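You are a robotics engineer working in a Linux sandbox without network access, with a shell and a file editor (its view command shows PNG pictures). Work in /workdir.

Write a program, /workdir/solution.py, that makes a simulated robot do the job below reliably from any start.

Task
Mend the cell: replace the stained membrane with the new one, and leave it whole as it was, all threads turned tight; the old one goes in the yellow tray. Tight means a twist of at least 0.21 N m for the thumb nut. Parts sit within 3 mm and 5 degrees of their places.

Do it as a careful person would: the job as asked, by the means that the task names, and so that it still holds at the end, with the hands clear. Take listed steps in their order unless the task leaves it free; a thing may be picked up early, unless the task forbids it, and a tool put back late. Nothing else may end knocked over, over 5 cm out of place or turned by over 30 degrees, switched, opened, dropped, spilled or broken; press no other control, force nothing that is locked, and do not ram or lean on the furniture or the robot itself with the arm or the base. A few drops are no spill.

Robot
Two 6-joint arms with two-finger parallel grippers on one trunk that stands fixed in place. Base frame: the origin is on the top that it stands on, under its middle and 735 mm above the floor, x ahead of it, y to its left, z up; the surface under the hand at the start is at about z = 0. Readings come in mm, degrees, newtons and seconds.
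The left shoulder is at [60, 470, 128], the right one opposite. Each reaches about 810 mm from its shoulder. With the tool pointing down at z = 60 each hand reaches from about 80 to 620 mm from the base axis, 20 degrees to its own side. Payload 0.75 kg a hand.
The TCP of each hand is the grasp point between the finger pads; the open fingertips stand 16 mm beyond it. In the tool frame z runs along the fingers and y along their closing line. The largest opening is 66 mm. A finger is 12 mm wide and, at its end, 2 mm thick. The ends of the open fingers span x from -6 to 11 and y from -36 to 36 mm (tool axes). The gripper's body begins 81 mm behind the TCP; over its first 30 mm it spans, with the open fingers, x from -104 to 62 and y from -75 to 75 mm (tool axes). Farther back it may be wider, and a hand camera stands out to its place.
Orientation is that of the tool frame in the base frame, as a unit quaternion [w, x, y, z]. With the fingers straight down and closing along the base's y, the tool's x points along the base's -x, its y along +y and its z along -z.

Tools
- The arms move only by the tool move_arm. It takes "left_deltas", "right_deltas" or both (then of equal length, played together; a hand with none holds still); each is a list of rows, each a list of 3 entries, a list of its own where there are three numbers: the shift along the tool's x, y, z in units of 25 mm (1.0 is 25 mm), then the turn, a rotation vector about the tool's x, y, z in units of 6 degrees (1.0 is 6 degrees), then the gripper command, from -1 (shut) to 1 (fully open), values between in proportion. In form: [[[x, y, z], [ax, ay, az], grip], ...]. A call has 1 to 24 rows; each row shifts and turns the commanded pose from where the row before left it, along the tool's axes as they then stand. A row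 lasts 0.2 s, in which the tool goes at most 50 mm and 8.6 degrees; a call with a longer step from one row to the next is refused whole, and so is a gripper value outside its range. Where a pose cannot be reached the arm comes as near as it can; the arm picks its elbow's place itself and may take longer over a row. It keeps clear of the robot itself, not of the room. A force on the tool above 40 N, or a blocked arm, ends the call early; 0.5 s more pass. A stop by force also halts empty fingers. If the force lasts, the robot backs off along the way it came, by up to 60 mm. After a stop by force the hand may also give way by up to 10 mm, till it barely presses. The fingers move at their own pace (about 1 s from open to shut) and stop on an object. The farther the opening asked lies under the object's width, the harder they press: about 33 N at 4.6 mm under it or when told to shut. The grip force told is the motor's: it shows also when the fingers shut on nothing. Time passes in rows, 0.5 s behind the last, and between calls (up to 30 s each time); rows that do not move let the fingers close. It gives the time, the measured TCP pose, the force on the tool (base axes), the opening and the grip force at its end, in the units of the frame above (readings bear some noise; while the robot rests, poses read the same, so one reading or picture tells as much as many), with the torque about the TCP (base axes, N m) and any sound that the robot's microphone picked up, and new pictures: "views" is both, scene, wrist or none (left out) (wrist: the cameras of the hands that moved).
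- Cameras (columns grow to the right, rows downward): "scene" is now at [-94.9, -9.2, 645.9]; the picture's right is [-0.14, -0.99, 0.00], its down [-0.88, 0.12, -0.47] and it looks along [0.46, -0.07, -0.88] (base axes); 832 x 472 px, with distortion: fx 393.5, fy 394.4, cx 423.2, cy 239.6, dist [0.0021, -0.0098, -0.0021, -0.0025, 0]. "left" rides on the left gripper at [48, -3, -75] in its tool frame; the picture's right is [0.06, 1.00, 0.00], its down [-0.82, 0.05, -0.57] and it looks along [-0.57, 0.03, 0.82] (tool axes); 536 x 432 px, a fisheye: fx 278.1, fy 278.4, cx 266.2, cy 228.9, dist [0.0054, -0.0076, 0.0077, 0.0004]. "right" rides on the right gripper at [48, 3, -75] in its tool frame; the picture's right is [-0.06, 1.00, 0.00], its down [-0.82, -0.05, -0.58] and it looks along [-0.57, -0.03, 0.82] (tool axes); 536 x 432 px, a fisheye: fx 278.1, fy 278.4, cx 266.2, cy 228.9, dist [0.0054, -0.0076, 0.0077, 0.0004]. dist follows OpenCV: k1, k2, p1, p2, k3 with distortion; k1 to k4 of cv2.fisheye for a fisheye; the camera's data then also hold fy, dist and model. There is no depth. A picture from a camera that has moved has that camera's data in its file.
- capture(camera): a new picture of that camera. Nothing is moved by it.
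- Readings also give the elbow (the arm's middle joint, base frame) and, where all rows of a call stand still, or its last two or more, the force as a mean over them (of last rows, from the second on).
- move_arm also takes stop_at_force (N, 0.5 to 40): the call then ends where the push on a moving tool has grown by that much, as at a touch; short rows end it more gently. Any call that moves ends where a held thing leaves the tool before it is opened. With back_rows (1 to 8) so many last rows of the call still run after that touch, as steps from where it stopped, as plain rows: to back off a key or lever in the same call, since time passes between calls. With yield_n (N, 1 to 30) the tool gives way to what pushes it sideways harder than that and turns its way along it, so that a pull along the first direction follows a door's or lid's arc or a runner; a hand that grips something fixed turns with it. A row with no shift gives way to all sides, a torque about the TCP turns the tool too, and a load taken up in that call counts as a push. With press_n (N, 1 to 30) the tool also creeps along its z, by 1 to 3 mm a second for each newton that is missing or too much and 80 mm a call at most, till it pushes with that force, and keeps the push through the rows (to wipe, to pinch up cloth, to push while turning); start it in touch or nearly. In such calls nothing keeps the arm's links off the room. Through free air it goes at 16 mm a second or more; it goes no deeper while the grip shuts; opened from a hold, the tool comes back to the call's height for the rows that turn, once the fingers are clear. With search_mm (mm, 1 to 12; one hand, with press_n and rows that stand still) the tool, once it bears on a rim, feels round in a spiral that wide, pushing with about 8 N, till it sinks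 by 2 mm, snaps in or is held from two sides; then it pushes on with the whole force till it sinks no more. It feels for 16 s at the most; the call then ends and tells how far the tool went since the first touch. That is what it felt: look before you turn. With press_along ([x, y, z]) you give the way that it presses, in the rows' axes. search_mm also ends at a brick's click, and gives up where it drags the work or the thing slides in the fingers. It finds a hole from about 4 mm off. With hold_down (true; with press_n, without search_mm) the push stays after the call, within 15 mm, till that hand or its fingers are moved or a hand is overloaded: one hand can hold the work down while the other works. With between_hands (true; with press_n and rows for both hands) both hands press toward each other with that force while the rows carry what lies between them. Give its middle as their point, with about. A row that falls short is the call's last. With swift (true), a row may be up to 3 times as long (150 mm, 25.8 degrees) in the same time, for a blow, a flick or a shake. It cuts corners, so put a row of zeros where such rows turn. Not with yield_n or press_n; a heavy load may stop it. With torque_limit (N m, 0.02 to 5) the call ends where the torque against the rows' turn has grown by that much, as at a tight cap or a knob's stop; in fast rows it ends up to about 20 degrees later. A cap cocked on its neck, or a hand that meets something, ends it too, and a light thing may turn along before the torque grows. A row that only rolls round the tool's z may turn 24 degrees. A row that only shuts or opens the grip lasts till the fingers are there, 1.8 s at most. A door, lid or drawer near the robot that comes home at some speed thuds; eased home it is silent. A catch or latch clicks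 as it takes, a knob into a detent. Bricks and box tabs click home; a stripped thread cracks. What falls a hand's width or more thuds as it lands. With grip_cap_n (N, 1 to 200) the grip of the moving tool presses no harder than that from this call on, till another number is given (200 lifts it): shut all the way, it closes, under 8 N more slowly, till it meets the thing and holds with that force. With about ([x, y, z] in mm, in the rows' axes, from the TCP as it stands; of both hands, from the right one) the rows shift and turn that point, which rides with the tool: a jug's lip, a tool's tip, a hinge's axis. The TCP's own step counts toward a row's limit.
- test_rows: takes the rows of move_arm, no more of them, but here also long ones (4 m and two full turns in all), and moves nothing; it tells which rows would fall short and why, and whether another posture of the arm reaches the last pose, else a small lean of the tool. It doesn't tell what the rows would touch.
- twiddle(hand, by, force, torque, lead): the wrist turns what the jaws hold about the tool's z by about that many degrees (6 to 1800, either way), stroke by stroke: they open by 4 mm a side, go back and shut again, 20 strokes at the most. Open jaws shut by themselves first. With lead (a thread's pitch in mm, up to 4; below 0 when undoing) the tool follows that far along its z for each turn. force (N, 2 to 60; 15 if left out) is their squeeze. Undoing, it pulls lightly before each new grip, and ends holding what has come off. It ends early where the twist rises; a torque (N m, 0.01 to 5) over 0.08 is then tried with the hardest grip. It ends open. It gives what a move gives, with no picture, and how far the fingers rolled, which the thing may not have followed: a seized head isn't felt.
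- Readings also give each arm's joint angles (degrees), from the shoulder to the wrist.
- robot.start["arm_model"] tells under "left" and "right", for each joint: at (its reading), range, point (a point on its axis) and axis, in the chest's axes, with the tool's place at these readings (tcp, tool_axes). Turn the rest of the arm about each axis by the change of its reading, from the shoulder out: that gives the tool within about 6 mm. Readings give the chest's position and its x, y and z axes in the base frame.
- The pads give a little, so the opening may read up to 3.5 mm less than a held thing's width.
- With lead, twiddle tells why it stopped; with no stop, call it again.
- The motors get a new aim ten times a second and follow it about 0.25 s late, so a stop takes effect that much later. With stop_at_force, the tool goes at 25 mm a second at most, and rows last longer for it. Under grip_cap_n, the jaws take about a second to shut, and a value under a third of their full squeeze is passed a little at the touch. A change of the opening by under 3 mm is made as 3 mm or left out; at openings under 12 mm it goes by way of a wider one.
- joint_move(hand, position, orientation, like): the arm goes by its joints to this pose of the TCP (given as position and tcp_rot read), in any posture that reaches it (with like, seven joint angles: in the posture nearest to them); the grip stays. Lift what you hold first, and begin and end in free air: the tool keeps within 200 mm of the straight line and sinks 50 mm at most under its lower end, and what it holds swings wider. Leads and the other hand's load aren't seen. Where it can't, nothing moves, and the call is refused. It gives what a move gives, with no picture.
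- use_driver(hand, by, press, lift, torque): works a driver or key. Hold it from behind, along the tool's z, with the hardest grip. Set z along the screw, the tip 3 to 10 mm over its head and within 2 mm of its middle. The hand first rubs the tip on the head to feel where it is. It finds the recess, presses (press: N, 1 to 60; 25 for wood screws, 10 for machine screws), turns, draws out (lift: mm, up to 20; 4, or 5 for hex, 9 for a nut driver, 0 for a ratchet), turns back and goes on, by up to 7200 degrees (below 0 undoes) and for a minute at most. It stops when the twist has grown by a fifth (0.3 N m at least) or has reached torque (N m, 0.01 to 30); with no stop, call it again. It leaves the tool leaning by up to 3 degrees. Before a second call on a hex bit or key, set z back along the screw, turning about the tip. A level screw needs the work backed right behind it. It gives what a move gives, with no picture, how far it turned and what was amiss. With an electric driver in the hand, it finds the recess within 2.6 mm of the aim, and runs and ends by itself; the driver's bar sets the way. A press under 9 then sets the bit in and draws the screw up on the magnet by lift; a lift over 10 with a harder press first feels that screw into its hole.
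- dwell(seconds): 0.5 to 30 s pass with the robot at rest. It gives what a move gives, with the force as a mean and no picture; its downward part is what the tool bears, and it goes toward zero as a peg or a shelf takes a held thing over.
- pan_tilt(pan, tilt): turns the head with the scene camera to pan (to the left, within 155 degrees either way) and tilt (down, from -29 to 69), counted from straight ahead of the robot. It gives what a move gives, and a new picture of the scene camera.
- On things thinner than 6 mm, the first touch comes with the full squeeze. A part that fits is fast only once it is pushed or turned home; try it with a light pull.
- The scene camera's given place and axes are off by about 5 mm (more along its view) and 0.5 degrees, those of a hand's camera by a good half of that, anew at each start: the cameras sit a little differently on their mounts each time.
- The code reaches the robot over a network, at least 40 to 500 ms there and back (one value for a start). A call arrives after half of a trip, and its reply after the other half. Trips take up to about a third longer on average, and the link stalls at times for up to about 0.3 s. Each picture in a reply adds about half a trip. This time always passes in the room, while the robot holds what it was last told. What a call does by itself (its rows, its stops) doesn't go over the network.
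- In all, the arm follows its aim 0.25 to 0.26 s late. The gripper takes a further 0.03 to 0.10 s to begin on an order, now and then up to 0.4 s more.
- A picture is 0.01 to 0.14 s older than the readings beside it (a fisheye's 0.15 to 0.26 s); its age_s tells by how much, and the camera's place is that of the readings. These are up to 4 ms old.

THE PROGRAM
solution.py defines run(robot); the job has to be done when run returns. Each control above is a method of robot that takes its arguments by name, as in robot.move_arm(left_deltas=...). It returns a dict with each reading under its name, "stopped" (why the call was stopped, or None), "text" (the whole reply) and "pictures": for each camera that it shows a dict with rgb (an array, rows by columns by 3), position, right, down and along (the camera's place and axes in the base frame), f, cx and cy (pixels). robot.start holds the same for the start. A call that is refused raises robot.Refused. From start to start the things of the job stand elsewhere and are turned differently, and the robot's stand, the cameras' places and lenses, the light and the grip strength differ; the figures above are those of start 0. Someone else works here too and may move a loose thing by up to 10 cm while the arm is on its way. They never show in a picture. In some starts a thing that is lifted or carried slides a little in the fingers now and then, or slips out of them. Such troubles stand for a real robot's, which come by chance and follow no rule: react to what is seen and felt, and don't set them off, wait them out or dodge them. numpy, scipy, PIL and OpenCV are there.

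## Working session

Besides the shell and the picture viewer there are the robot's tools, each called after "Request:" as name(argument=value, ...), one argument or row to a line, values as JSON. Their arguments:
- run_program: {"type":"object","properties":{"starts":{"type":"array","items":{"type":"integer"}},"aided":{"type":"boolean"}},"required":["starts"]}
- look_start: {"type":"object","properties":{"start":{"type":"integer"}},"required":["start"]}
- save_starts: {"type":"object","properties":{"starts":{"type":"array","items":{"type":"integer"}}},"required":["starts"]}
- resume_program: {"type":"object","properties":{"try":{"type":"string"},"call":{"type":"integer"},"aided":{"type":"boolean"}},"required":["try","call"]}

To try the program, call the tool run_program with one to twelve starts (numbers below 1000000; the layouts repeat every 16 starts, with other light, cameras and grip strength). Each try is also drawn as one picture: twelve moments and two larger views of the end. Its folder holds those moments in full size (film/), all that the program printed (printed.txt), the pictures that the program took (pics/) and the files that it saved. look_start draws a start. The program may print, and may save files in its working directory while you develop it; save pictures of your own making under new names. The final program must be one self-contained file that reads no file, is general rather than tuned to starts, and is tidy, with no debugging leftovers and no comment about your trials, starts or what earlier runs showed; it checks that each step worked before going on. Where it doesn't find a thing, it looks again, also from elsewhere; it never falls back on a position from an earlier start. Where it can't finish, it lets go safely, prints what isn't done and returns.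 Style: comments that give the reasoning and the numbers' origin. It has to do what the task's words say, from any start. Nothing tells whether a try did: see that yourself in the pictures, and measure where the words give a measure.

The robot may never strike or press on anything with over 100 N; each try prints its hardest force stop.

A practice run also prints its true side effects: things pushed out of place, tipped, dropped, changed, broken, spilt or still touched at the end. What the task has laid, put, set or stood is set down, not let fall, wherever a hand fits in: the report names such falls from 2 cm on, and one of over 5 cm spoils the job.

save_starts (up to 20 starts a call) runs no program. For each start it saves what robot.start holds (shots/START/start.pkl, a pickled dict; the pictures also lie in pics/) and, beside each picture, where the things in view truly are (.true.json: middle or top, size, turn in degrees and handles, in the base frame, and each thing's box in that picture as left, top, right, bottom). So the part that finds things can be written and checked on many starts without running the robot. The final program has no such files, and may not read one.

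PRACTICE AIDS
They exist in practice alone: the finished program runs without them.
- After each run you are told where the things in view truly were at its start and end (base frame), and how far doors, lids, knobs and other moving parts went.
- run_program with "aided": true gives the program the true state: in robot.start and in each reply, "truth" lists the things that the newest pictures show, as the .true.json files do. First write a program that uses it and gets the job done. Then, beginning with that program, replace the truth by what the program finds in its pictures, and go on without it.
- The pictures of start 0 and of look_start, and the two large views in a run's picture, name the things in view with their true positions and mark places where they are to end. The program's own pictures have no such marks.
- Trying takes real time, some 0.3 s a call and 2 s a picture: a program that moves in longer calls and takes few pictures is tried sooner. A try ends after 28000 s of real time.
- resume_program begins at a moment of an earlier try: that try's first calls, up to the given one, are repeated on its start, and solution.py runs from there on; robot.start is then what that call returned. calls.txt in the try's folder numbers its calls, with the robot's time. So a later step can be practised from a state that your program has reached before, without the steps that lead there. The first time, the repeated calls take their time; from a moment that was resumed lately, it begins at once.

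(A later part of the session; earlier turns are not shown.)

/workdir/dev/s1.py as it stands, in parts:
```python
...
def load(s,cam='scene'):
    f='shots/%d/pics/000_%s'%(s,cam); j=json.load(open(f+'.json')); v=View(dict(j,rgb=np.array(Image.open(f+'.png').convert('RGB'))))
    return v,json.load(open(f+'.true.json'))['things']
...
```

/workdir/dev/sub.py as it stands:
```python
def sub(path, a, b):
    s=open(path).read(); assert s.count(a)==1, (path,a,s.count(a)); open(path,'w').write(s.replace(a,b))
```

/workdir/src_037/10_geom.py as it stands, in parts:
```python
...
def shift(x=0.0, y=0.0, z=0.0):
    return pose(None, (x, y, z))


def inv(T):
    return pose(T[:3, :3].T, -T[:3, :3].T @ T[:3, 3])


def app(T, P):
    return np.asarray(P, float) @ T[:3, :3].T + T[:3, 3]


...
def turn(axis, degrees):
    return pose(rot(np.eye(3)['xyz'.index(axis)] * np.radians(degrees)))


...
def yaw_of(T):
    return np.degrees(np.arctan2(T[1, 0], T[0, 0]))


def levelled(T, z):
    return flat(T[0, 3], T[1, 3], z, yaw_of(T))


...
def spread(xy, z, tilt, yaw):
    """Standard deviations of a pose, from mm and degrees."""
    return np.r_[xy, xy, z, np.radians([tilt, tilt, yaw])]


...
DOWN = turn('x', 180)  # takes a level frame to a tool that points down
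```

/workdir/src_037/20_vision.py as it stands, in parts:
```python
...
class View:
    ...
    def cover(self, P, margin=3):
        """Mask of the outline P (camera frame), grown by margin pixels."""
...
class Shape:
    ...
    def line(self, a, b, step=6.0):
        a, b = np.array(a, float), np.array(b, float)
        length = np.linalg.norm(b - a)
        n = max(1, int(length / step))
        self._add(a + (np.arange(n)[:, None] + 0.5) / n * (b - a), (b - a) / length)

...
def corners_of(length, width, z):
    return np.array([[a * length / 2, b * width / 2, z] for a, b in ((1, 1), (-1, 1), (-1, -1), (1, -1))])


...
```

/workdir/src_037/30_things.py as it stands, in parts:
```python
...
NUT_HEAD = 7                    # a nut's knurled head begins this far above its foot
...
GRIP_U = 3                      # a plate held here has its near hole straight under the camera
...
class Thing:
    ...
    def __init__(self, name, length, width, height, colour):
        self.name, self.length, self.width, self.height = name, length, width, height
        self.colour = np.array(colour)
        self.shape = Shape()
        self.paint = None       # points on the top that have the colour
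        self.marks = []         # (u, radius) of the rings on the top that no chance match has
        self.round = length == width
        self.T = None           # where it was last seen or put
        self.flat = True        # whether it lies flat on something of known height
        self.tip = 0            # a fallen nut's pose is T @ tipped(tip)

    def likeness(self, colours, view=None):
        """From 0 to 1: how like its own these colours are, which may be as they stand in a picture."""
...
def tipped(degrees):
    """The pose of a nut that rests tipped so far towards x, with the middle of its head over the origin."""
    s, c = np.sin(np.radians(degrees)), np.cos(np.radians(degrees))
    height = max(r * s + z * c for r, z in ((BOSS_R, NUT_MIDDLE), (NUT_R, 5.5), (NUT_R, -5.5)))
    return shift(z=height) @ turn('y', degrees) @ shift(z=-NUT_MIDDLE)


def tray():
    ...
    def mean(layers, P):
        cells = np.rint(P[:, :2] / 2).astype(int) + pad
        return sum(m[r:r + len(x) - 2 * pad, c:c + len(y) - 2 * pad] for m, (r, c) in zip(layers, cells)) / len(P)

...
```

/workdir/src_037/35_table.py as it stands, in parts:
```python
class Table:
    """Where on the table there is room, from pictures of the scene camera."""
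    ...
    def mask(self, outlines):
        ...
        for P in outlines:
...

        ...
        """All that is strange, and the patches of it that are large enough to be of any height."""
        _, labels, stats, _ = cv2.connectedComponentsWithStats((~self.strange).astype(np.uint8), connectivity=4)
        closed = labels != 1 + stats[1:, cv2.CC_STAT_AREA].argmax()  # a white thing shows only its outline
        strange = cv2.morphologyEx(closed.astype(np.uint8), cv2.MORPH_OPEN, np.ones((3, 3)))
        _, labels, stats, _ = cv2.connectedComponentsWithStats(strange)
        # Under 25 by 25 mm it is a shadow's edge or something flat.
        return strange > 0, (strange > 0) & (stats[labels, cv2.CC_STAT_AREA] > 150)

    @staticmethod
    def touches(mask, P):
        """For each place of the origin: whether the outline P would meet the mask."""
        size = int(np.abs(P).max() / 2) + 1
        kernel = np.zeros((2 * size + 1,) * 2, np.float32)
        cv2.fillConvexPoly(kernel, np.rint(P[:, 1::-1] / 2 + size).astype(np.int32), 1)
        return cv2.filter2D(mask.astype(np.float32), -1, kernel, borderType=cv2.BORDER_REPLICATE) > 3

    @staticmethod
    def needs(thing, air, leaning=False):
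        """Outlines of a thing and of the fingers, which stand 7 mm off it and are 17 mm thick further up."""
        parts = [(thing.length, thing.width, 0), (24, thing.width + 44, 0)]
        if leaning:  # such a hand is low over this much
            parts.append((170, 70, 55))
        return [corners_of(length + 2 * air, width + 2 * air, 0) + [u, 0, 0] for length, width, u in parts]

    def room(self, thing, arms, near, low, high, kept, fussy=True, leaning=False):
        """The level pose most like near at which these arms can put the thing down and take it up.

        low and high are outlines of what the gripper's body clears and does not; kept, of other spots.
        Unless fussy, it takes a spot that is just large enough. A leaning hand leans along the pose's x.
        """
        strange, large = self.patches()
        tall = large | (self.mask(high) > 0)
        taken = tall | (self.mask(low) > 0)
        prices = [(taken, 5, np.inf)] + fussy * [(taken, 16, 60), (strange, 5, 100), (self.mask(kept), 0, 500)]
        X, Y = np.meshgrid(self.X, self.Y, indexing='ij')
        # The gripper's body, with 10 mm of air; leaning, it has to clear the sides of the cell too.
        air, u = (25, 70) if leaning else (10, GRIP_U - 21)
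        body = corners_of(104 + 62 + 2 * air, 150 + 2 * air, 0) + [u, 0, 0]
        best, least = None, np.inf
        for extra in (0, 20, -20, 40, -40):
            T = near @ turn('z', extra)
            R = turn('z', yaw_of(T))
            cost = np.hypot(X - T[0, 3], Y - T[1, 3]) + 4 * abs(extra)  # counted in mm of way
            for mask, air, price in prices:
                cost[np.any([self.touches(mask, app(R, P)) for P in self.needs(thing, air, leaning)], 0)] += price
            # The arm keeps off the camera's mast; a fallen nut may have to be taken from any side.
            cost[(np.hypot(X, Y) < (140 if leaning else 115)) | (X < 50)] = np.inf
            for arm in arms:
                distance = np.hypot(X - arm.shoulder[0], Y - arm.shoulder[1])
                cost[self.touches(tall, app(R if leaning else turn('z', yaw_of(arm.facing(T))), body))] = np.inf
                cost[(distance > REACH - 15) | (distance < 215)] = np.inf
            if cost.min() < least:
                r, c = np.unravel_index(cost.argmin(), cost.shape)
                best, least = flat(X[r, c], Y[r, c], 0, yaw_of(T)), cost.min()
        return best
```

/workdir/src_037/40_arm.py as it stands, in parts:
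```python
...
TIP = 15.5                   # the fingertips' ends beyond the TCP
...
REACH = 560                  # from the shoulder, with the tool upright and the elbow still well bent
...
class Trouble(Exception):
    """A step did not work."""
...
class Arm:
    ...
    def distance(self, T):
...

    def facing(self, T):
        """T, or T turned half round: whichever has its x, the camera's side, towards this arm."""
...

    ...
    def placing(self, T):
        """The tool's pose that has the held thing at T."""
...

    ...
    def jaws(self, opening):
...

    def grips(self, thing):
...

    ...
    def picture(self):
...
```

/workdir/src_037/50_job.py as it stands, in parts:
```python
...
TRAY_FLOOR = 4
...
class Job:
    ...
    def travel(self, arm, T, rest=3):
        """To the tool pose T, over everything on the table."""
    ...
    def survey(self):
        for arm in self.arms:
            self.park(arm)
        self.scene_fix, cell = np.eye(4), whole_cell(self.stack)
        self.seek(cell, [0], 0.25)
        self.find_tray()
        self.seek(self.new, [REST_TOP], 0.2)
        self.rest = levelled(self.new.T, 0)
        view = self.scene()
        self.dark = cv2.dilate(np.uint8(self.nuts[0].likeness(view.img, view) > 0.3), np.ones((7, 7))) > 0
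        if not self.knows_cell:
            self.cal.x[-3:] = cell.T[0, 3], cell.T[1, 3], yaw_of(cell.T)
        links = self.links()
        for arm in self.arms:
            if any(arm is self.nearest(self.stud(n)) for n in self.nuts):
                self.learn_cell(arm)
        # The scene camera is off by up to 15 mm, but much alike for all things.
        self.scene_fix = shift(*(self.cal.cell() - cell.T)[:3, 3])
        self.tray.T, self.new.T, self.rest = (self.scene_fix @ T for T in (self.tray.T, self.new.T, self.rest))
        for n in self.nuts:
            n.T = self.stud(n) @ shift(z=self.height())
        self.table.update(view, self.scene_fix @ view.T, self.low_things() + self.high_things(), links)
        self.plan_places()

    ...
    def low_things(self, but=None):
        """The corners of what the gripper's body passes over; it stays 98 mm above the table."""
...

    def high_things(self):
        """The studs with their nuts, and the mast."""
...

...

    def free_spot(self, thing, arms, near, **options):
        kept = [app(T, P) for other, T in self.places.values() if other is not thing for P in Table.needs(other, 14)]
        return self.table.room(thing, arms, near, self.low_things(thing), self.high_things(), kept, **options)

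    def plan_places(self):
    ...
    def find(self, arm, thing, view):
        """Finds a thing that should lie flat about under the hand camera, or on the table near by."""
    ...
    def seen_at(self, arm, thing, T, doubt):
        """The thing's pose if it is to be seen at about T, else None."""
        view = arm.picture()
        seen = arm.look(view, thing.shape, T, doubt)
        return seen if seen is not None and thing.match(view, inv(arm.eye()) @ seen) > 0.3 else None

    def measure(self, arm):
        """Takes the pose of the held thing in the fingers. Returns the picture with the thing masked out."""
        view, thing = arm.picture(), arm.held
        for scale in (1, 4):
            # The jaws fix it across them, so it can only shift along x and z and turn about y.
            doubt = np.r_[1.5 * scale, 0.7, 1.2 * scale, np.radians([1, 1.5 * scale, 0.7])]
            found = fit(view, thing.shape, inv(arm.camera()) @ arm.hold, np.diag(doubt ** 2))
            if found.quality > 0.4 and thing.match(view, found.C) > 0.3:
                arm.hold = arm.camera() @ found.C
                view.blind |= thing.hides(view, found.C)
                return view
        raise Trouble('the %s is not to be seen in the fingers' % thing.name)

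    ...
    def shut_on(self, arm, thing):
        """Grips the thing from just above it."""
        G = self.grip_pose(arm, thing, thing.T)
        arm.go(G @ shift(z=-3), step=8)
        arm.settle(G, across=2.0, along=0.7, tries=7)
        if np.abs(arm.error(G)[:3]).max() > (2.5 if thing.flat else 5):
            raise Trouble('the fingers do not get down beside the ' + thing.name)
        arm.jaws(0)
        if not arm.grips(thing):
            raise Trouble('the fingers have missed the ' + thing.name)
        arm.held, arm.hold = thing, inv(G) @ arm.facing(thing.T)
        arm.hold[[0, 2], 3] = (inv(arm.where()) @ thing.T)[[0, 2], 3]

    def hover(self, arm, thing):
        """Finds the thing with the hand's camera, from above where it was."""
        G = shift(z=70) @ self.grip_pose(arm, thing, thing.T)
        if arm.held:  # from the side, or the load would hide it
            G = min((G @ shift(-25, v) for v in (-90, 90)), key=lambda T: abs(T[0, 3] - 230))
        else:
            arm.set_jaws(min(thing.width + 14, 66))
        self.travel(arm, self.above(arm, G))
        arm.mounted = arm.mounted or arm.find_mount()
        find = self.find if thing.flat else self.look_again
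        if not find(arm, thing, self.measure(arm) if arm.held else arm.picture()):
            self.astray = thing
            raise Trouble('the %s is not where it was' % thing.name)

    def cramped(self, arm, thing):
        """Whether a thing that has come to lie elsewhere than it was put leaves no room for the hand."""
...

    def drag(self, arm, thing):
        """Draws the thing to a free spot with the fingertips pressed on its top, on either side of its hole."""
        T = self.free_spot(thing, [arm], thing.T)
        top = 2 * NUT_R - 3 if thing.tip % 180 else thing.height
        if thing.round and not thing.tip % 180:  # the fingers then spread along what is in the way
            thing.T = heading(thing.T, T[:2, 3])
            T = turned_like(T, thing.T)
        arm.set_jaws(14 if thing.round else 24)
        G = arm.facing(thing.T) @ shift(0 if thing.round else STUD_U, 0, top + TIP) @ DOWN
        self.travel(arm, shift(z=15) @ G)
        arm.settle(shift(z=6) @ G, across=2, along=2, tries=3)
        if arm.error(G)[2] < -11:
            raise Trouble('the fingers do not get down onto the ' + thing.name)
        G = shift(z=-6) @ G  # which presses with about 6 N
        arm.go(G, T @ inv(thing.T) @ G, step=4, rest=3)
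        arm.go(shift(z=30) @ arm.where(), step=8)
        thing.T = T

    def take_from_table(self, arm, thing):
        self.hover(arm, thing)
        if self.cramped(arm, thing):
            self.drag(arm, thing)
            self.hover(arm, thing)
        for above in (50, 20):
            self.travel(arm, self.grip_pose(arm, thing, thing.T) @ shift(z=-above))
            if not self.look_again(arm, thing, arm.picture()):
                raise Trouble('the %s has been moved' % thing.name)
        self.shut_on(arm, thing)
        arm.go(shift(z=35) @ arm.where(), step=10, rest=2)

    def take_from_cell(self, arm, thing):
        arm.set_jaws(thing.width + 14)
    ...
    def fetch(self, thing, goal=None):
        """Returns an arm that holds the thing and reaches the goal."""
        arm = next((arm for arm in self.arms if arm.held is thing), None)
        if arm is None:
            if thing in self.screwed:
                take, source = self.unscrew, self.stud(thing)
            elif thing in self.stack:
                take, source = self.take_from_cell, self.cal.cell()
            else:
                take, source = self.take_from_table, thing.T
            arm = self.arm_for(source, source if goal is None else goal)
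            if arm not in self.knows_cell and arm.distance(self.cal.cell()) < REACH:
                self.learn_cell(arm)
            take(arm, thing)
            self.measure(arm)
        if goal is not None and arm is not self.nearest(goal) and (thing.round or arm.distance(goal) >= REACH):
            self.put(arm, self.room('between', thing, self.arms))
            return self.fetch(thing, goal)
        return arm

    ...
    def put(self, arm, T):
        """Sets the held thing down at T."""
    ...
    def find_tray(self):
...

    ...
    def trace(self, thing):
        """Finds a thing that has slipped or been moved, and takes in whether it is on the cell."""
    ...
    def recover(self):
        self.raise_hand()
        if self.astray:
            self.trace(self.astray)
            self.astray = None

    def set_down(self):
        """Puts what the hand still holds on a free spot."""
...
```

View /workdir/pics/tray2.png

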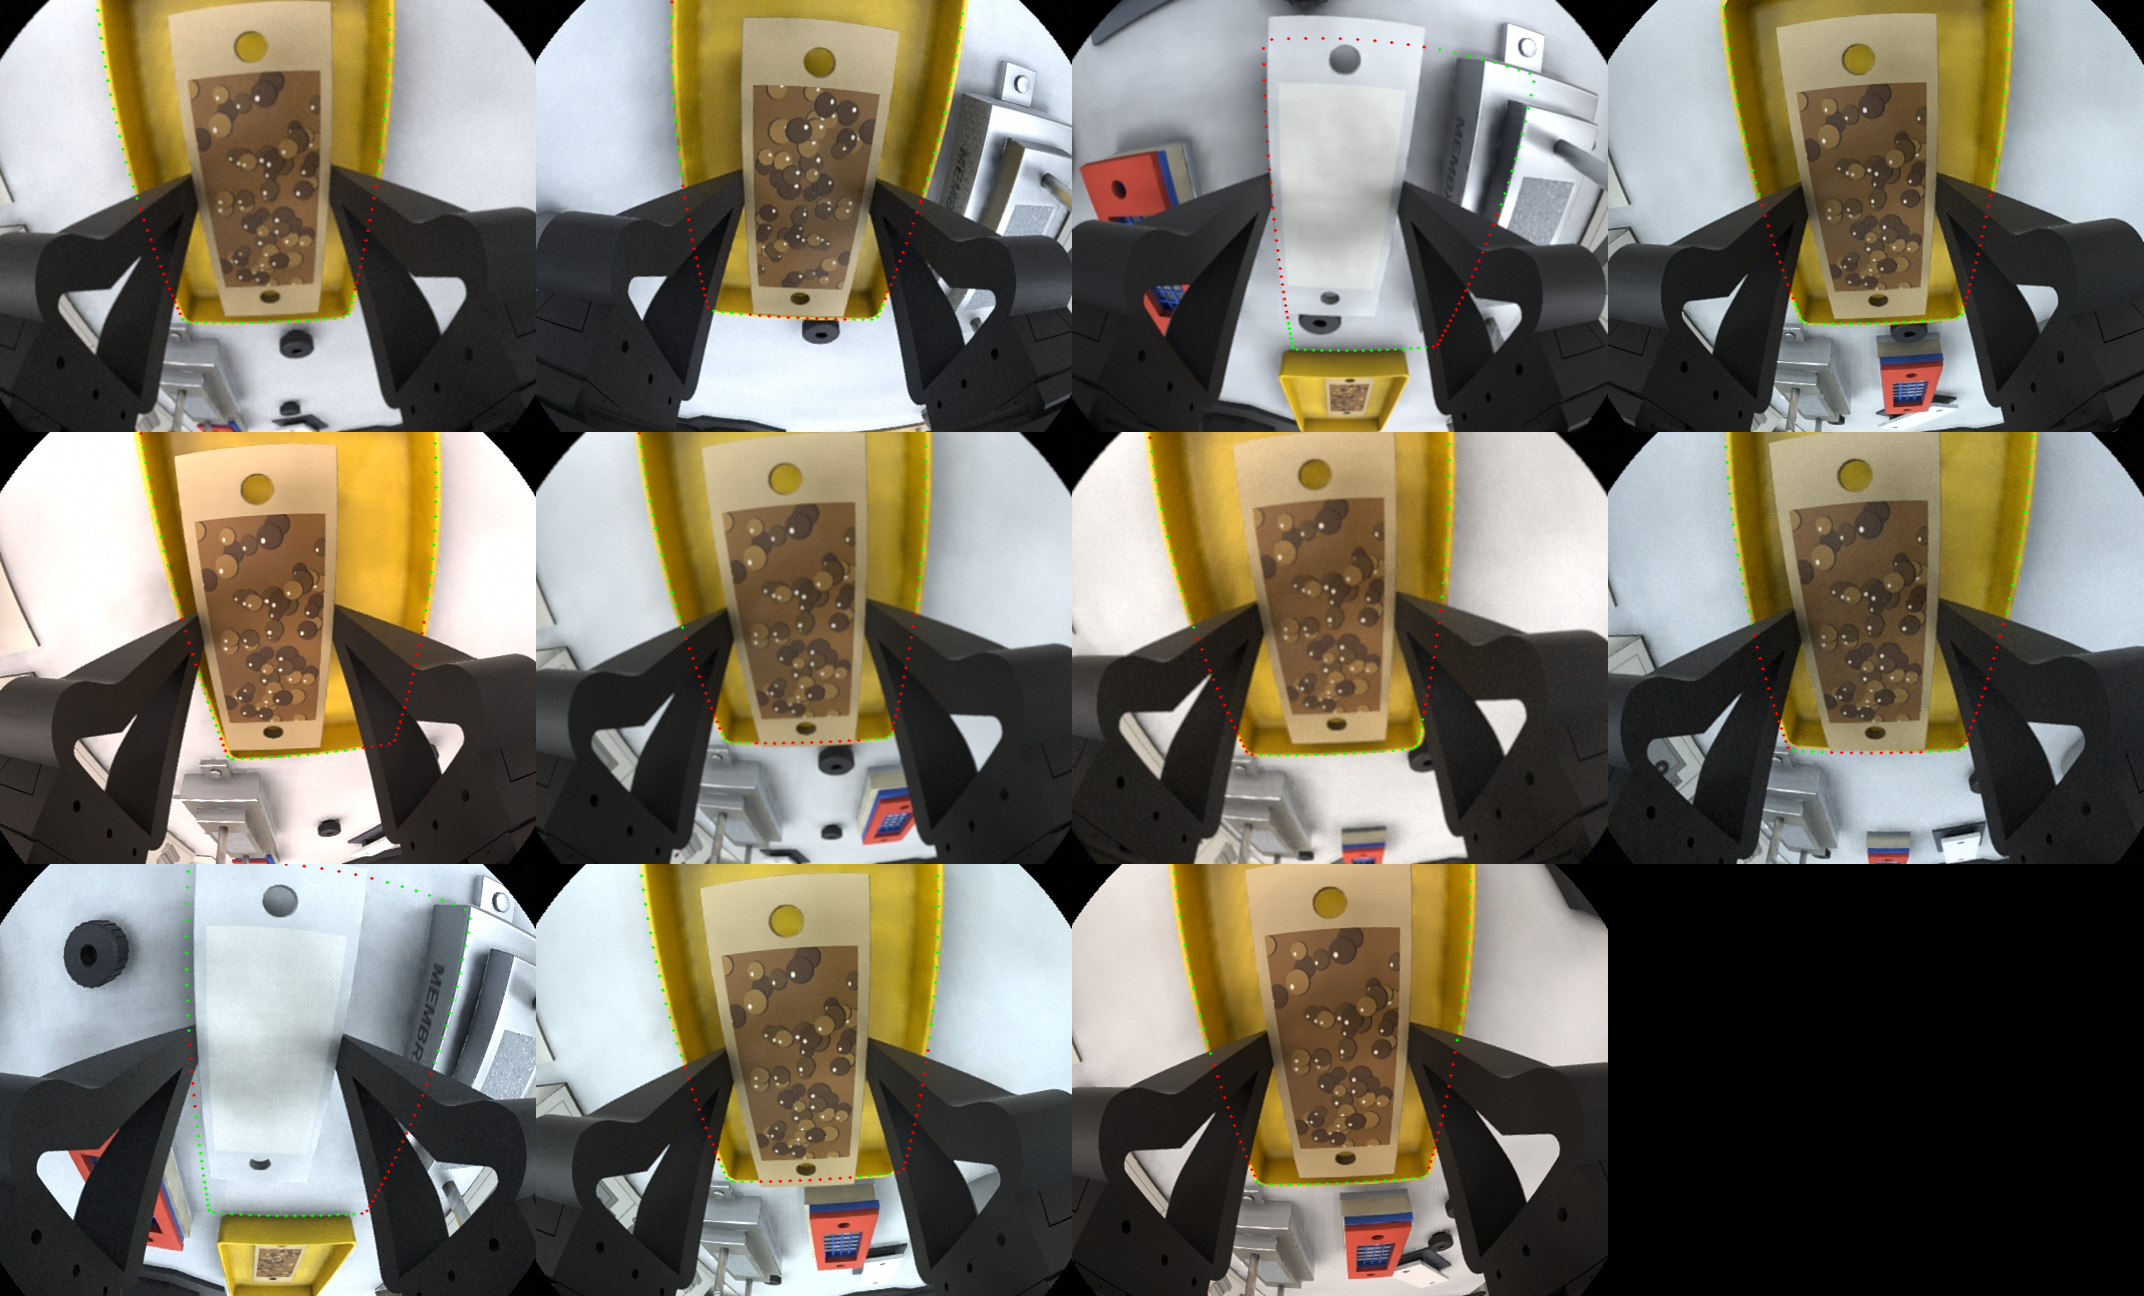

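```bash
cd /workdir; python3 - <<'EOF'
import sys
sys.path.insert(0,'dev')
from sub import sub
J='src/50_job.py'; TB='src/35_table.py'; TH='src/30_things.py'
sub(TH,'''        self.tip = 0            # a fallen nut's pose is T @ tipped(tip)
''','''        self.tip = 0            # a fallen nut's pose is T @ tipped(tip)
        self.squeezed = np.inf  # the opening with which a plate was taken off the cell
''')
sub(J,'''    @staticmethod
    def grip_pose(arm, thing, T):
        if thing.round:
            return arm.facing(T) @ shift(z=NUT_HEAD + TIP) @ DOWN
        # The tips stay above whatever the plate lies on, also on the low side of one that leans.
        return arm.facing(T) @ shift(GRIP_U, 0, max(1.5, thing.height - 10, 7 * abs(T[2, 1])) + TIP) @ DOWN

    def shut_on(self, arm, thing):
        """Grips the thing from just above it."""
        G = self.grip_pose(arm, thing, thing.T)
''','''    def grip_pose(self, arm, thing, T):
        if thing.round:
            return arm.facing(T) @ shift(z=NUT_HEAD + TIP) @ DOWN
        # The tips stay above whatever the plate lies on, also on the low side of one that leans.
        least = 2.5 if thing in self.covers else 1.5  # in the pile, each lies on one that is 2 mm wider
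        return arm.facing(T) @ shift(GRIP_U, 0, max(least, thing.height - 10, 7 * abs(T[2, 1])) + TIP) @ DOWN

    def shut_on(self, arm, thing, higher=0):
        """Grips the thing from just above it."""
        G = shift(z=higher) @ self.grip_pose(arm, thing, thing.T)
''')
sub(J,'''        arm.jaws(0)
        if not arm.grips(thing):
            raise Trouble('the fingers have missed the ' + thing.name)
        arm.held, arm.hold = thing, inv(G) @ arm.facing(thing.T)
''','''        arm.jaws(0)
        if arm.opening > thing.squeezed + 0.35 and higher < 2:  # they have caught the plate below as well
            arm.jaws(min(thing.width + 14, 66))
            return self.shut_on(arm, thing, higher + 1)
        if not arm.grips(thing):
            raise Trouble('the fingers have missed the ' + thing.name)
        arm.held, arm.hold = thing, inv(G) @ arm.facing(thing.T)
''')
sub(J,'''        self.shut_on(arm, thing)
        self.stack.remove(thing)
''','''        self.shut_on(arm, thing)
        thing.squeezed = arm.opening
        self.stack.remove(thing)
''')
# the tray by the hand's camera
sub(J,'''        """The thing's pose if it is to be seen at about T, else None."""
        view = arm.picture()
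''','''        """The thing's pose if it is to be seen at about T, else None."""
        view = self.picture(arm)
''')
sub(J,'''    def measure(self, arm):
''','''    def picture(self, arm):
        return self.measure(arm) if arm.held else arm.picture()

    def measure(self, arm):
''')
sub(J,'''        if not find(arm, thing, self.measure(arm) if arm.held else arm.picture()):''','''        if not find(arm, thing, self.picture(arm)):''')
sub(J,'''            self.find_tray()
        self.put(arm, self.tray.T @ shift(z=TRAY_FLOOR))
''','''            self.find_tray()
        # From just above the rim, the hand's camera sees that on both sides of the load.
        self.travel(arm, arm.placing(arm.facing(self.tray.T) @ shift(z=self.tray.height + 14)))
        T = self.seen_at(arm, self.tray, self.tray.T, spread(10, 2, 1, 4))
        if T is not None:
            self.tray.T = levelled(T, 0)
        self.put(arm, self.tray.T @ shift(z=TRAY_FLOOR))
''')
# the way of a dragged thing
sub(TB,'''    @staticmethod
    def touches(mask, P):
        """For each place of the origin: whether the outline P would meet the mask."""
        size = int(np.abs(P).max() / 2) + 1
        kernel = np.zeros((2 * size + 1,) * 2, np.float32)
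        cv2.fillConvexPoly(kernel, np.rint(P[:, 1::-1] / 2 + size).astype(np.int32), 1)
        return cv2.filter2D(mask.astype(np.float32), -1, kernel, borderType=cv2.BORDER_REPLICATE) > 3
''','''    @staticmethod
    def overlap(mask, P):
        """For each place of the origin: how many cells of the mask the outline P would cover."""
        size = int(np.abs(P).max() / 2) + 1
        kernel = np.zeros((2 * size + 1,) * 2, np.float32)
        cv2.fillConvexPoly(kernel, np.rint(P[:, 1::-1] / 2 + size).astype(np.int32), 1)
        return cv2.filter2D(mask.astype(np.float32), -1, kernel, borderType=cv2.BORDER_REPLICATE)

    def touches(self, mask, P):
        return self.overlap(mask, P) > 3

    def in_the_way(self, mask, thing):
        """For each place: the thing's mean overlap with the mask as it goes there in a straight line."""
        covered = self.overlap(mask, app(turn('z', yaw_of(thing.T)), corners_of(thing.length + 4, thing.width + 4, 0)))
        goal = np.float32(np.indices(mask.shape)[::-1])
        start = np.float32((thing.T[1::-1, 3] - [self.Y[0], self.X[0]]) / 2)[:, None, None]
        return np.mean([cv2.remap(covered, *(start + (goal - start) * k / 30), cv2.INTER_LINEAR) for k in range(31)], 0)
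''')
sub(TB,'''    def room(self, thing, arms, near, low, high, kept, fussy=True, leaning=False):
        """The level pose most like near at which these arms can put the thing down and take it up.
''','''    def room(self, thing, arms, near, low, high, kept, fussy=True, leaning=False, dragged=False):
        """The level pose most like near at which these arms can put the thing down and take it up, and its cost.
''')
sub(TB,'''        best, least = None, np.inf
''','''        # To drag a nut's area through something else makes the way ten times as dear.
        way = np.hypot(X - near[0, 3], Y - near[1, 3]) * (1 + self.in_the_way(taken, thing) / 20 if dragged else 1)
        best, least = None, np.inf
''')
sub(TB,'''            cost = np.hypot(X - T[0, 3], Y - T[1, 3]) + 4 * abs(extra)  # counted in mm of way
''','''            cost = way + 4 * abs(extra)  # counted in mm of way
''')
sub(TB,'''        return best
''','''        return best, least
''')
sub(J,'''    def free_spot(self, thing, arms, near, **options):
        kept = [app(T, P) for other, T in self.places.values() if other is not thing for P in Table.needs(other, 14)]
        return self.table.room(thing, arms, near, self.low_things(thing), self.high_things(), kept, **options)
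''','''    def spot_and_cost(self, thing, arms, near, **options):
        kept = [app(T, P) for other, T in self.places.values() if other is not thing for P in Table.needs(other, 14)]
        return self.table.room(thing, arms, near, self.low_things(thing), self.high_things(), kept, **options)

    def free_spot(self, thing, arms, near, **options):
        return self.spot_and_cost(thing, arms, near, **options)[0]
''')
sub(J,'''    def drag(self, arm, thing):
        """Draws the thing to a free spot with the fingertips pressed on its top, on either side of its hole."""
        T = self.free_spot(thing, [arm], thing.T)
''','''    def drag(self, arm, thing):
        """Draws the thing to a free spot with the fingertips pressed on its top, on either side of its hole."""
        T = self.free_spot(thing, [arm], thing.T, dragged=True)
''')
sub(J,'''        if self.cramped(arm, thing):
            self.drag(arm, thing)
            self.hover(arm, thing)
        for above''','''        if self.cramped(arm, thing):
            # The other arm takes over if it has a much freer way.
            arm = min((a for a in self.arms if a is arm or a in self.knows_cell and a.distance(thing.T) < REACH),
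                      key=lambda a: self.spot_and_cost(thing, [a], thing.T, dragged=True)[1] + 150 * (a is not arm))
            if arm is not self.at_work:
                self.hover(arm, thing)
            self.drag(arm, thing)
            self.hover(arm, thing)
        for above''')
sub(J,'''            take(arm, thing)
            self.measure(arm)
''','''            take(arm, thing)
            arm = self.at_work
            self.measure(arm)
''')
sub(J,'''            self.trace(self.astray)
            self.astray = None
''','''            self.trace(self.astray)
            self.astray = None
            self.find_tray()  # whatever moved the one may have moved the other
''')
EOF
python3 dev/lint.py; cat dev/x5.py | head -60; cat dev/x4.py | head -60; ls runs/035_start44
```

```text
undefined set()
unused defs set() unused attrs set() unused names {'PER_ARM', 'MOST_TRIM'}
unknown attrs set()
long lines []
import re
def refresh(job): pass
def experiment(job):
    arm=job.arms[1]; arm.go(flat(200,-150,160,-90)@DOWN,rest=2)
    for z in (18,):
      for ang in (-110,-90,-60,-30,0,30):
        out=[]
        for yaw in (-225,-180,-135,-90,-45,0,45,90):
            poses=[arm.command,flat(200,-150,160,(yaw-90)/2)@DOWN]+[flat(*(r*np.array([np.cos(np.radians(ang)),np.sin(np.radians(ang))])),z,yaw)@DOWN for r in range(200,50,-10)]
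            rows=[[list(gap(a,b)[:3]/25),list(np.degrees(gap(a,b)[3:])/6),1.0] for a,b in zip(poses,poses[1:])]
            t=job.robot.test_rows(right_deltas=rows)['text']; say(ang,yaw,t[:400].replace('\n',' | '))
            m=re.search(r"row (\d+)[^;]*body",t); out.append(220-10*int(m.group(1)) if m else 0)
        _print(z,ang,out)
def refresh(job):
    t=tray(); job.tray.paint,job.tray.tone=t.paint,t.tone
    for t in [job.tray,job.old,job.new]+job.covers+job.nuts: t.tip=0
    from PIL import Image
    import glob
    rgb=np.array(Image.open(sorted(glob.glob('/workdir/runs/%s/pics/*scene.png'%RESUME.split('/')[0]))[4]).convert('RGB'))
    view=View(dict(rgb=rgb,right=[1,0,0],down=[0,1,0],along=[0,0,1],position=[0,0,0],f=1,cx=0,cy=0))
    job.dark=cv2.dilate(np.uint8(job.nuts[0].likeness(view.tone(view.img))>0.3),np.ones((7,7)))>0
    for n in job.nuts:
        m=nut(n.name,n.u); n.shape,n.paint,n.marks=m.shape,m.paint,m.marks
_hil=how_it_lies
def how_it_lies(*a):
    r=_hil(*a); say('    lies %.1f'%r[0],desc(r[1]),r[2],truth_of('thumb nut',r[1])); return r
@patch(_Job,'turn_over')
def _(f,s,arm,thing,S):
    say('  turn_over',thing.tip,desc(thing.T)); _print('turn_over',thing.tip,thing.T[:2,3].round(),STATE['calls']); STATE['all']=True
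    try: f(s,arm,thing,S)
    finally: STATE['all']=False
@patch(Arm,'play')
def _(f,s,poses,**k):
    r=f(s,poses,**k)
    if STATE.get('all'): say('    play',len(poses),s.where()[:3,3].round(1),'axis',s.where()[:3,2],'q',np.degrees(s.q).round(),'F',s.force,'open',s.opening)
    return r
def experiment(job):
    n=job.nuts['ck_s' in RESUME]
    n.T=job.places[n.name][1]; job.astray=n
    for k in range(3):
        try: job.recover(); break
        except Trouble as e: print('Trouble',e)
    job.nut_off(n); job.clear(); print('done')

@patch(_Job,'drag')
def _(f,s,arm,thing):
    say('  drag',thing.name,thing.tip,desc(thing.T)); _print('drag',thing.tip,thing.T[:2,3].round()); STATE['all']=True
    try: f(s,arm,thing)
    finally: STATE['all']=False
calls.txt
ck_0.pkl
ck_1.pkl
ck_10.pkl
ck_11.pkl
ck_12.pkl
ck_13.pkl
ck_14.pkl
ck_15.pkl
ck_16.pkl
ck_17.pkl
ck_18.pkl
ck_2.pkl
ck_3.pkl
ck_4.pkl
ck_5.pkl
ck_6.pkl
ck_7.pkl
ck_8.pkl
ck_9.pkl
film
film.png
log.pkl
log.txt
pics
printed.txt
solution.py
```

```bash
cd /workdir; for f in runs/0[0-3]*_start*/log.txt; do grep -H -A4 "STOPPED" $f | grep -v torque | grep -A3 "STOPPED" | cut -c1-230; done | head -90
```

```text
runs/013_start2/log.txt:[564 1462] STOPPED stopped in row 9 (left hand): the held thing left the tool; the commanded pose is now the measured one
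runs/013_start2/log.txt-[564 1462] PRINT Trouble while trying to screw on the first thumb nut: stopped in row 9 (left hand): the held thing left the tool; the commanded pose is now the measured one.
runs/013_start2/log.txt-[564 1462] RECOVER after 
runs/013_start2/log.txt-[565 1463]   jaws 0 -> 0.0 16.3 at [324.5  -4.6 117.4] F [ 3.9 -8.1  2.7] Mz -0.05
runs/013_start6/log.txt:[507 1039] STOPPED stopped in row 8 (left hand): the held thing left the tool; the commanded pose is now the measured one
runs/013_start6/log.txt-[507 1039] PRINT Trouble while trying to screw on the first thumb nut: stopped in row 8 (left hand): the held thing left the tool; the commanded pose is now the measured one.
runs/013_start6/log.txt-[507 1039] RECOVER after 
runs/013_start6/log.txt-[508 1040]   jaws 0 -> 0.0 25.5 at [296.   76.2 117.9] F [-3.5  4.5 -0.5] Mz 0.01
runs/013_start7/log.txt:[235 513] STOPPED stopped in row 8 (left hand): the held thing left the tool; the commanded pose is now the measured one
runs/013_start7/log.txt-[235 513] PRINT Trouble while trying to take off the seal frame: stopped in row 8 (left hand): the held thing left the tool; the commanded pose is now the measured one.
runs/013_start7/log.txt-[235 513] RECOVER after 
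runs/013_start7/log.txt-[236 514]   jaws 0 -> 0.0 23.8 at [259.8 228.4  83. ] F [ 0.6 -0.7 -0.4] Mz 0.03
runs/015_start0/log.txt:[312 710] STOPPED stopped in row 3 (right hand): the force on the tool passed its limit at 45 N (the readings are from after the stop); the commanded pose is now the measured one
runs/015_start0/log.txt-[312 710] PRINT Trouble while trying to put on the new membrane: stopped in row 3 (right hand): the force on the tool passed its limit at 45 N (the readings are from after the stop); the commanded pose is n
runs/015_start0/log.txt-[312 710] RECOVER after 
runs/015_start0/log.txt-[313 711]   jaws 66 -> 65.5 0.1 at [242.8 -69.7  45.1] F [0.5 1.1 0.2] Mz -0.06
--
runs/015_start0/log.txt:[319 723] STOPPED stopped in row 4 (right hand): the force on the tool passed its limit at 43 N (the readings are from after the stop); the commanded pose is now the measured one
runs/015_start0/log.txt-[319 723] PRINT Trouble while trying to put on the new membrane: stopped in row 4 (right hand): the force on the tool passed its limit at 43 N (the readings are from after the stop); the commanded pose is n
runs/015_start0/log.txt-[319 723] RECOVER after 
runs/015_start0/log.txt-[320 724]   jaws 66 -> 65.2 0.1 at [242.1 -65.6  45.4] F [-0.2  2.9  3.5] Mz -0.03
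--
runs/015_start0/log.txt:[326 736] STOPPED stopped in row 3 (right hand): the force on the tool passed its limit at 46 N (the readings are from after the stop); the commanded pose is now the measured one
runs/015_start0/log.txt-[326 736] PRINT Trouble while trying to put on the new membrane: stopped in row 3 (right hand): the force on the tool passed its limit at 46 N (the readings are from after the stop); the commanded pose is n
runs/015_start0/log.txt-[326 736] RECOVER after 
runs/015_start0/log.txt-[327 738]   jaws 66 -> 65.5 0.1 at [244.4 -67.2  45.3] F [0.6 1.  0.1] Mz -0.03
--
runs/015_start0/log.txt:[333 750] STOPPED stopped in row 4 (right hand): the force on the tool passed its limit at 44 N (the readings are from after the stop); the commanded pose is now the measured one
runs/015_start0/log.txt-[333 750] PRINT Trouble while trying to put on the new membrane: stopped in row 4 (right hand): the force on the tool passed its limit at 44 N (the readings are from after the stop); the commanded pose is n
runs/015_start0/log.txt-[333 750] RECOVER after 
runs/015_start0/log.txt-[334 751]   jaws 66 -> 65.5 0.0 at [244.3 -66.7  45.3] F [-1.9 -1.7  0.1] Mz -0.06
--
runs/015_start0/log.txt:[340 762] STOPPED stopped in row 3 (right hand): the force on the tool passed its limit at 46 N (the readings are from after the stop); the commanded pose is now the measured one
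runs/015_start0/log.txt-[340 762] PRINT Trouble while trying to put on the new membrane: stopped in row 3 (right hand): the force on the tool passed its limit at 46 N (the readings are from after the stop); the commanded pose is n
runs/015_start0/log.txt-[340 762] RECOVER after 
runs/015_start0/log.txt-[341 764]   jaws 66 -> 65.5 0.1 at [242.7 -66.5  45. ] F [0.8 2.8 2.9] Mz -0.07
--
runs/015_start0/log.txt:[349 778] STOPPED stopped in row 2 (right hand): the force on the tool passed its limit at 51 N (the readings are from after the stop); the commanded pose is now the measured one
runs/015_start0/log.txt-[349 778] PRINT Trouble while trying to put on the new membrane: stopped in row 2 (right hand): the force on the tool passed its limit at 51 N (the readings are from after the stop); the commanded pose is n
runs/015_start0/log.txt-[350 779]   jaws 66 -> 65.2 0.2 at [243.6 -66.2  45.1] F [0.3 2.8 2.5] Mz -0.06
runs/015_start0/log.txt-[352 783]   jaws 66 -> 65.5 0.0 at [249.  -70.2 115.5] F [ 0.   0.1 -4.4] Mz 0.08
runs/015_start13/log.txt:[227 504] STOPPED stopped in row 7 (right hand): the held thing left the tool; the commanded pose is now the measured one
runs/015_start13/log.txt-[227 504] PRINT Trouble while trying to take off the seal frame: stopped in row 7 (right hand): the held thing left the tool; the commanded pose is now the measured one.
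runs/015_start13/log.txt-[227 504] RECOVER after 
runs/015_start13/log.txt-[228 505]   jaws 0 -> 0.0 23.8 at [312.8 -19.9  93.5] F [-0.3 -0.2 -0.2] Mz -0.03
runs/015_start3/log.txt:[411 958] STOPPED stopped in row 6 (left hand): the held thing left the tool; the commanded pose is now the measured one
runs/015_start3/log.txt-[411 958] PRINT Trouble while trying to put on the cover block: stopped in row 6 (left hand): the held thing left the tool; the commanded pose is now the measured one.
runs/015_start3/log.txt-[411 958] RECOVER after 
runs/015_start3/log.txt-[412 959]   jaws 0 -> 0.0 25.0 at [126.  133.4 142.3] F [ 0.1 -0.3  0.8] Mz 0.04
runs/015_start7/log.txt:[255 553] STOPPED stopped in row 9 (right hand): the held thing left the tool; the commanded pose is now the measured one
runs/015_start7/log.txt-[255 553] PRINT Trouble while trying to lay the stained membrane in the tray: stopped in row 9 (right hand): the held thing left the tool; the commanded pose is now the measured one.
runs/015_start7/log.txt-[255 553] RECOVER after 
runs/015_start7/log.txt-[256 554]   jaws 0 -> 0.0 24.7 at [261.2  27.8  96.9] F [-3.1 -5.9 -1.6] Mz 0.0
runs/025_start5/log.txt:[110 285] STOPPED stopped in row 2 (left hand): the force on the tool passed its limit at 55 N (the readings are from after the stop); the commanded pose is now the measured one
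runs/025_start5/log.txt-[110 285] PRINT Trouble stopped in row 2 (left hand): the force on the tool passed its limit at 55 N (the readings are from after the stop); the commanded pose is now the measured one
runs/025_start5/log.txt-[110 285] RECOVER after 
runs/025_start5/log.txt-[111 287]   jaws 62.2 -> 60.1 0.0 at [198.4  70.3  86.4] F [-3.1  5.9  6.3] Mz 0.19
--
runs/025_start5/log.txt:[120 327] STOPPED stopped in row 2 (left hand): the force on the tool passed its limit at 56 N (the readings are from after the stop); the commanded pose is now the measured one
runs/025_start5/log.txt-[120 327] PRINT Trouble stopped in row 2 (left hand): the force on the tool passed its limit at 56 N (the readings are from after the stop); the commanded pose is now the measured one
runs/025_start5/log.txt-[120 327] RECOVER after 
runs/025_start5/log.txt-[121 328]   jaws 61.8 -> 61.4 0.1 at [198.5  66.8  87.4] F [-1.4 -0.4  3.7] Mz 0.08
--
runs/025_start5/log.txt:[130 367] STOPPED stopped in row 2 (left hand): the force on the tool passed its limit at 53 N (the readings are from after the stop); the commanded pose is now the measured one
runs/025_start5/log.txt-[130 367] PRINT Trouble stopped in row 2 (left hand): the force on the tool passed its limit at 53 N (the readings are from after the stop); the commanded pose is now the measured one
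runs/025_start5/log.txt-[132 369]   spot first thumb nut 0.66 (0.14) [204.   70.7  -3.2] yaw -0.0 z 0 true [202.0, 70.0] z0.0 yaw -56.0 tilt 180
runs/025_start5/log.txt-[132 369]   look thing OK q 0.65 n 50 chi 1 [-1.  -0.1 -0.4] [ 0.  -0.1  0. ] [204.6  71.4  -0.3]
runs/027_start5/log.txt:[109 276] STOPPED stopped in row 4 (left hand): the force on the tool passed its limit at 44 N (the readings are from after the stop); the commanded pose is now the measured one
runs/027_start5/log.txt-[109 276] PRINT Trouble stopped in row 4 (left hand): the force on the tool passed its limit at 44 N (the readings are from after the stop); the commanded pose is now the measured one
runs/027_start5/log.txt-[109 276] RECOVER after 
runs/027_start5/log.txt-[110 277]   jaws 25.5 -> 25.4 0.1 at [203.1  72.4  50.6] F [ 0.  -2.7  2.2] Mz 0.12
--
runs/027_start5/log.txt:[158 516] STOPPED stopped in row 3 (left hand): the force on the tool passed its limit at 45 N (the readings are from after the stop); the commanded pose is now the measured one
runs/027_start5/log.txt-[158 516] PRINT Trouble stopped in row 3 (left hand): the force on the tool passed its limit at 45 N (the readings are from after the stop); the commanded pose is now the measured one
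runs/027_start5/log.txt-[158 516] RECOVER after 
runs/027_start5/log.txt-[159 518]   jaws 61.5 -> 61.7 0.0 at [160.4  78.7  21.5] F [-1.4  2.1  0.9] Mz 0.26
--
runs/027_start5/log.txt:[187 611] STOPPED stopped in row 6 (left hand): the force on the tool passed its limit at 46 N (the readings are from after the stop); the commanded pose is now the measured one
runs/027_start5/log.txt-[187 611] EXC self.fetch(thing)
runs/027_start5/log.txt-  File "solution.py", line 1320, in fetch
runs/027_start5/log.txt-    take(arm, thing)
runs/029_start33/log.txt:[205 405] STOPPED stopped in row 6 (left hand): the held thing left the tool; the commanded pose is now the measured one
runs/029_start33/log.txt-[205 405] PRINT Trouble while trying to take off the feed spacer: stopped in row 6 (left hand): the held thing left the tool; the commanded pose is now the measured one.
runs/029_start33/log.txt-[205 405] RECOVER after 
runs/029_start33/log.txt-[206 406]   jaws 0 -> 0.0 20.4 at [261.2  35.7  97.7] F [ 1.5 -3.7  0.9] Mz 0.02
runs/029_start35/log.txt:[150 301] STOPPED stopped in row 12 (left hand): the held thing left the tool; the commanded pose is now the measured one
runs/029_start35/log.txt-[150 301] PRINT Trouble while trying to take off the clamp plate: stopped in row 12 (left hand): the held thing left the tool; the commanded pose is now the measured one.
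runs/029_start35/log.txt-[150 301] RECOVER after 
runs/029_start35/log.txt-[151 302]   jaws 0 -> 0.0 26.2 at [ 72.2 159.2  44.5] F [0.6 0.4 0. ] Mz -0.06
runs/035_start115/log.txt:[168 356] STOPPED stopped in row 8 (left hand): the held thing left the tool; the commanded pose is now the measured one
```

```bash
cd /workdir; grep -H "Trouble" runs/0[0-3]*_start*/printed.txt | sed 's/runs\///; s/\/printed.txt//' | cut -c1-200 | tail -70
```

```text
025_start5:[110 285] Trouble stopped in row 2 (left hand): the force on the tool passed its limit at 55 N (the readings are from after the stop); the commanded pose is now the measured one
025_start5:[120 327] Trouble stopped in row 2 (left hand): the force on the tool passed its limit at 56 N (the readings are from after the stop); the commanded pose is now the measured one
025_start5:[130 367] Trouble stopped in row 2 (left hand): the force on the tool passed its limit at 53 N (the readings are from after the stop); the commanded pose is now the measured one
027_start5:[109 276] Trouble stopped in row 4 (left hand): the force on the tool passed its limit at 44 N (the readings are from after the stop); the commanded pose is now the measured one
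027_start5:[158 516] Trouble stopped in row 3 (left hand): the force on the tool passed its limit at 45 N (the readings are from after the stop); the commanded pose is now the measured one
027_start5:[177 581] Trouble the fingers have missed the first thumb nut
027_start5:    raise Trouble(stopped)
027_start5:<run_path>.Trouble: stopped in row 6 (left hand): the force on the tool passed its limit at 46 N (the readings are from after the stop); the commanded pose is now the measured one
029_start32:[435 943] Trouble while trying to screw on the first thumb nut: the first thumb nut has been moved.
029_start32:[440 956] Trouble while trying to screw on the first thumb nut: the right hand does not reach that pose.
029_start32:[528 1200] Trouble while trying to screw on the second thumb nut: the right hand is held up on its way down.
029_start32:[538 1215] Trouble while trying to screw on the second thumb nut: the fingers do not get down beside the second thumb nut.
029_start32:[548 1233] Trouble while trying to screw on the second thumb nut: the fingers do not get down beside the second thumb nut.
029_start32:[558 1250] Trouble while trying to screw on the second thumb nut: the fingers do not get down beside the second thumb nut.
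029_start32:[568 1268] Trouble while trying to screw on the second thumb nut: the fingers do not get down beside the second thumb nut.
029_start32:[578 1286] Trouble while trying to screw on the second thumb nut: the fingers do not get down beside the second thumb nut.
029_start32:[588 1304] Trouble while trying to screw on the second thumb nut: the fingers do not get down beside the second thumb nut.
029_start32:[598 1322] Trouble while trying to screw on the second thumb nut: the fingers do not get down beside the second thumb nut.
029_start33:[205 405] Trouble while trying to take off the feed spacer: stopped in row 6 (left hand): the held thing left the tool; the commanded pose is now the measured one.
029_start34:[478 1142] Trouble while trying to screw on the second thumb nut: the second thumb nut has been moved.
029_start34:[488 1164] Trouble while trying to screw on the second thumb nut: the fingers do not get down beside the second thumb nut.
029_start34:[498 1183] Trouble while trying to screw on the second thumb nut: the fingers do not get down beside the second thumb nut.
029_start34:[508 1202] Trouble while trying to screw on the second thumb nut: the fingers do not get down beside the second thumb nut.
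029_start34:[518 1221] Trouble while trying to screw on the second thumb nut: the fingers do not get down beside the second thumb nut.
029_start34:[528 1240] Trouble while trying to screw on the second thumb nut: the fingers do not get down beside the second thumb nut.
029_start34:[538 1259] Trouble while trying to screw on the second thumb nut: the fingers do not get down beside the second thumb nut.
029_start34:[548 1277] Trouble while trying to screw on the second thumb nut: the fingers do not get down beside the second thumb nut.
029_start35:[150 301] Trouble while trying to take off the clamp plate: stopped in row 12 (left hand): the held thing left the tool; the commanded pose is now the measured one.
029_start40:[427 879] Trouble while trying to put on the clamp plate: the fingers do not get down beside the clamp plate.
029_start40:[437 897] Trouble while trying to put on the clamp plate: the fingers do not get down beside the clamp plate.
029_start40:[447 915] Trouble while trying to put on the clamp plate: the fingers do not get down beside the clamp plate.
029_start40:[457 933] Trouble while trying to put on the clamp plate: the fingers do not get down beside the clamp plate.
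029_start42:[515 1230] Trouble while trying to screw on the second thumb nut: the fingers do not get down beside the second thumb nut.
029_start42:[525 1249] Trouble while trying to screw on the second thumb nut: the fingers do not get down beside the second thumb nut.
029_start42:[535 1268] Trouble while trying to screw on the second thumb nut: the fingers do not get down beside the second thumb nut.
029_start42:[545 1287] Trouble while trying to screw on the second thumb nut: the fingers do not get down beside the second thumb nut.
029_start42:[555 1305] Trouble while trying to screw on the second thumb nut: the fingers do not get down beside the second thumb nut.
029_start42:[565 1324] Trouble while trying to screw on the second thumb nut: the fingers do not get down beside the second thumb nut.
029_start44:[8 24] Trouble while trying to find the cell, the tray and the new membrane: the new membrane is not to be seen.
029_start44:[16 42] Trouble while trying to find the cell, the tray and the new membrane: the new membrane is not to be seen.
029_start44:[24 60] Trouble while trying to find the cell, the tray and the new membrane: the new membrane is not to be seen.
029_start44:[32 79] Trouble while trying to find the cell, the tray and the new membrane: the new membrane is not to be seen.
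029_start44:[40 98] Trouble while trying to find the cell, the tray and the new membrane: the new membrane is not to be seen.
029_start44:[48 116] Trouble while trying to find the cell, the tray and the new membrane: the new membrane is not to be seen.
029_start44:[56 136] Trouble while trying to find the cell, the tray and the new membrane: the new membrane is not to be seen.
029_start44:[64 153] Trouble while trying to find the cell, the tray and the new membrane: the new membrane is not to be seen.
029_start46:[423 870] Trouble while trying to put on the clamp plate: the fingers do not get down beside the clamp plate.
029_start46:[466 960] Trouble while trying to screw on the first thumb nut: the fingers do not get down beside the first thumb nut.
029_start46:[476 977] Trouble while trying to screw on the first thumb nut: the fingers do not get down beside the first thumb nut.
029_start46:[486 994] Trouble while trying to screw on the first thumb nut: the fingers do not get down beside the first thumb nut.
029_start46:[496 1010] Trouble while trying to screw on the first thumb nut: the fingers do not get down beside the first thumb nut.
029_start46:[506 1027] Trouble while trying to screw on the first thumb nut: the fingers do not get down beside the first thumb nut.
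029_start46:[516 1043] Trouble while trying to screw on the first thumb nut: the fingers do not get down beside the first thumb nut.
029_start46:[526 1060] Trouble while trying to screw on the first thumb nut: the fingers do not get down beside the first thumb nut.
029_start46:[536 1077] Trouble while trying to screw on the first thumb nut: the fingers do not get down beside the first thumb nut.
029_start47:[6 17] Trouble while trying to find the cell, the tray and the new membrane: the cell is not to be seen.
029_start47:[12 29] Trouble while trying to find the cell, the tray and the new membrane: the cell is not to be seen.
029_start47:[18 41] Trouble while trying to find the cell, the tray and the new membrane: the cell is not to be seen.
029_start47:[24 54] Trouble while trying to find the cell, the tray and the new membrane: the cell is not to be seen.
029_start47:[30 66] Trouble while trying to find the cell, the tray and the new membrane: the cell is not to be seen.
029_start47:[36 78] Trouble while trying to find the cell, the tray and the new membrane: the cell is not to be seen.
029_start47:[42 90] Trouble while trying to find the cell, the tray and the new membrane: the cell is not to be seen.
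029_start47:[48 103] Trouble while trying to find the cell, the tray and the new membrane: the cell is not to be seen.
035_start115:[168 356] Trouble while trying to take off the cover block: stopped in row 8 (left hand): the held thing left the tool; the commanded pose is now the measured one.
035_start155:[212 478] Trouble while trying to take off the feed spacer: the feed spacer does not come to rest at its place.
037_start1000:Trouble while trying to lay the stained membrane in the tray: the stained membrane has been moved.
037_start1005:Trouble while trying to screw on the second thumb nut: the second thumb nut is not where it was.
037_start1005:Trouble while trying to screw on the second thumb nut: stopped in row 3 (right hand): the force on the tool passed its limit at 40 N (the readings are from after the stop); the commanded
037_start1005:Trouble while trying to screw on the second thumb nut: stopped in row 2 (right hand): the force on the tool passed its limit at 41 N (the readings are from after the stop); the commanded
037_start1006:Trouble while trying to screw on the first thumb nut: the first thumb nut has been moved.
```

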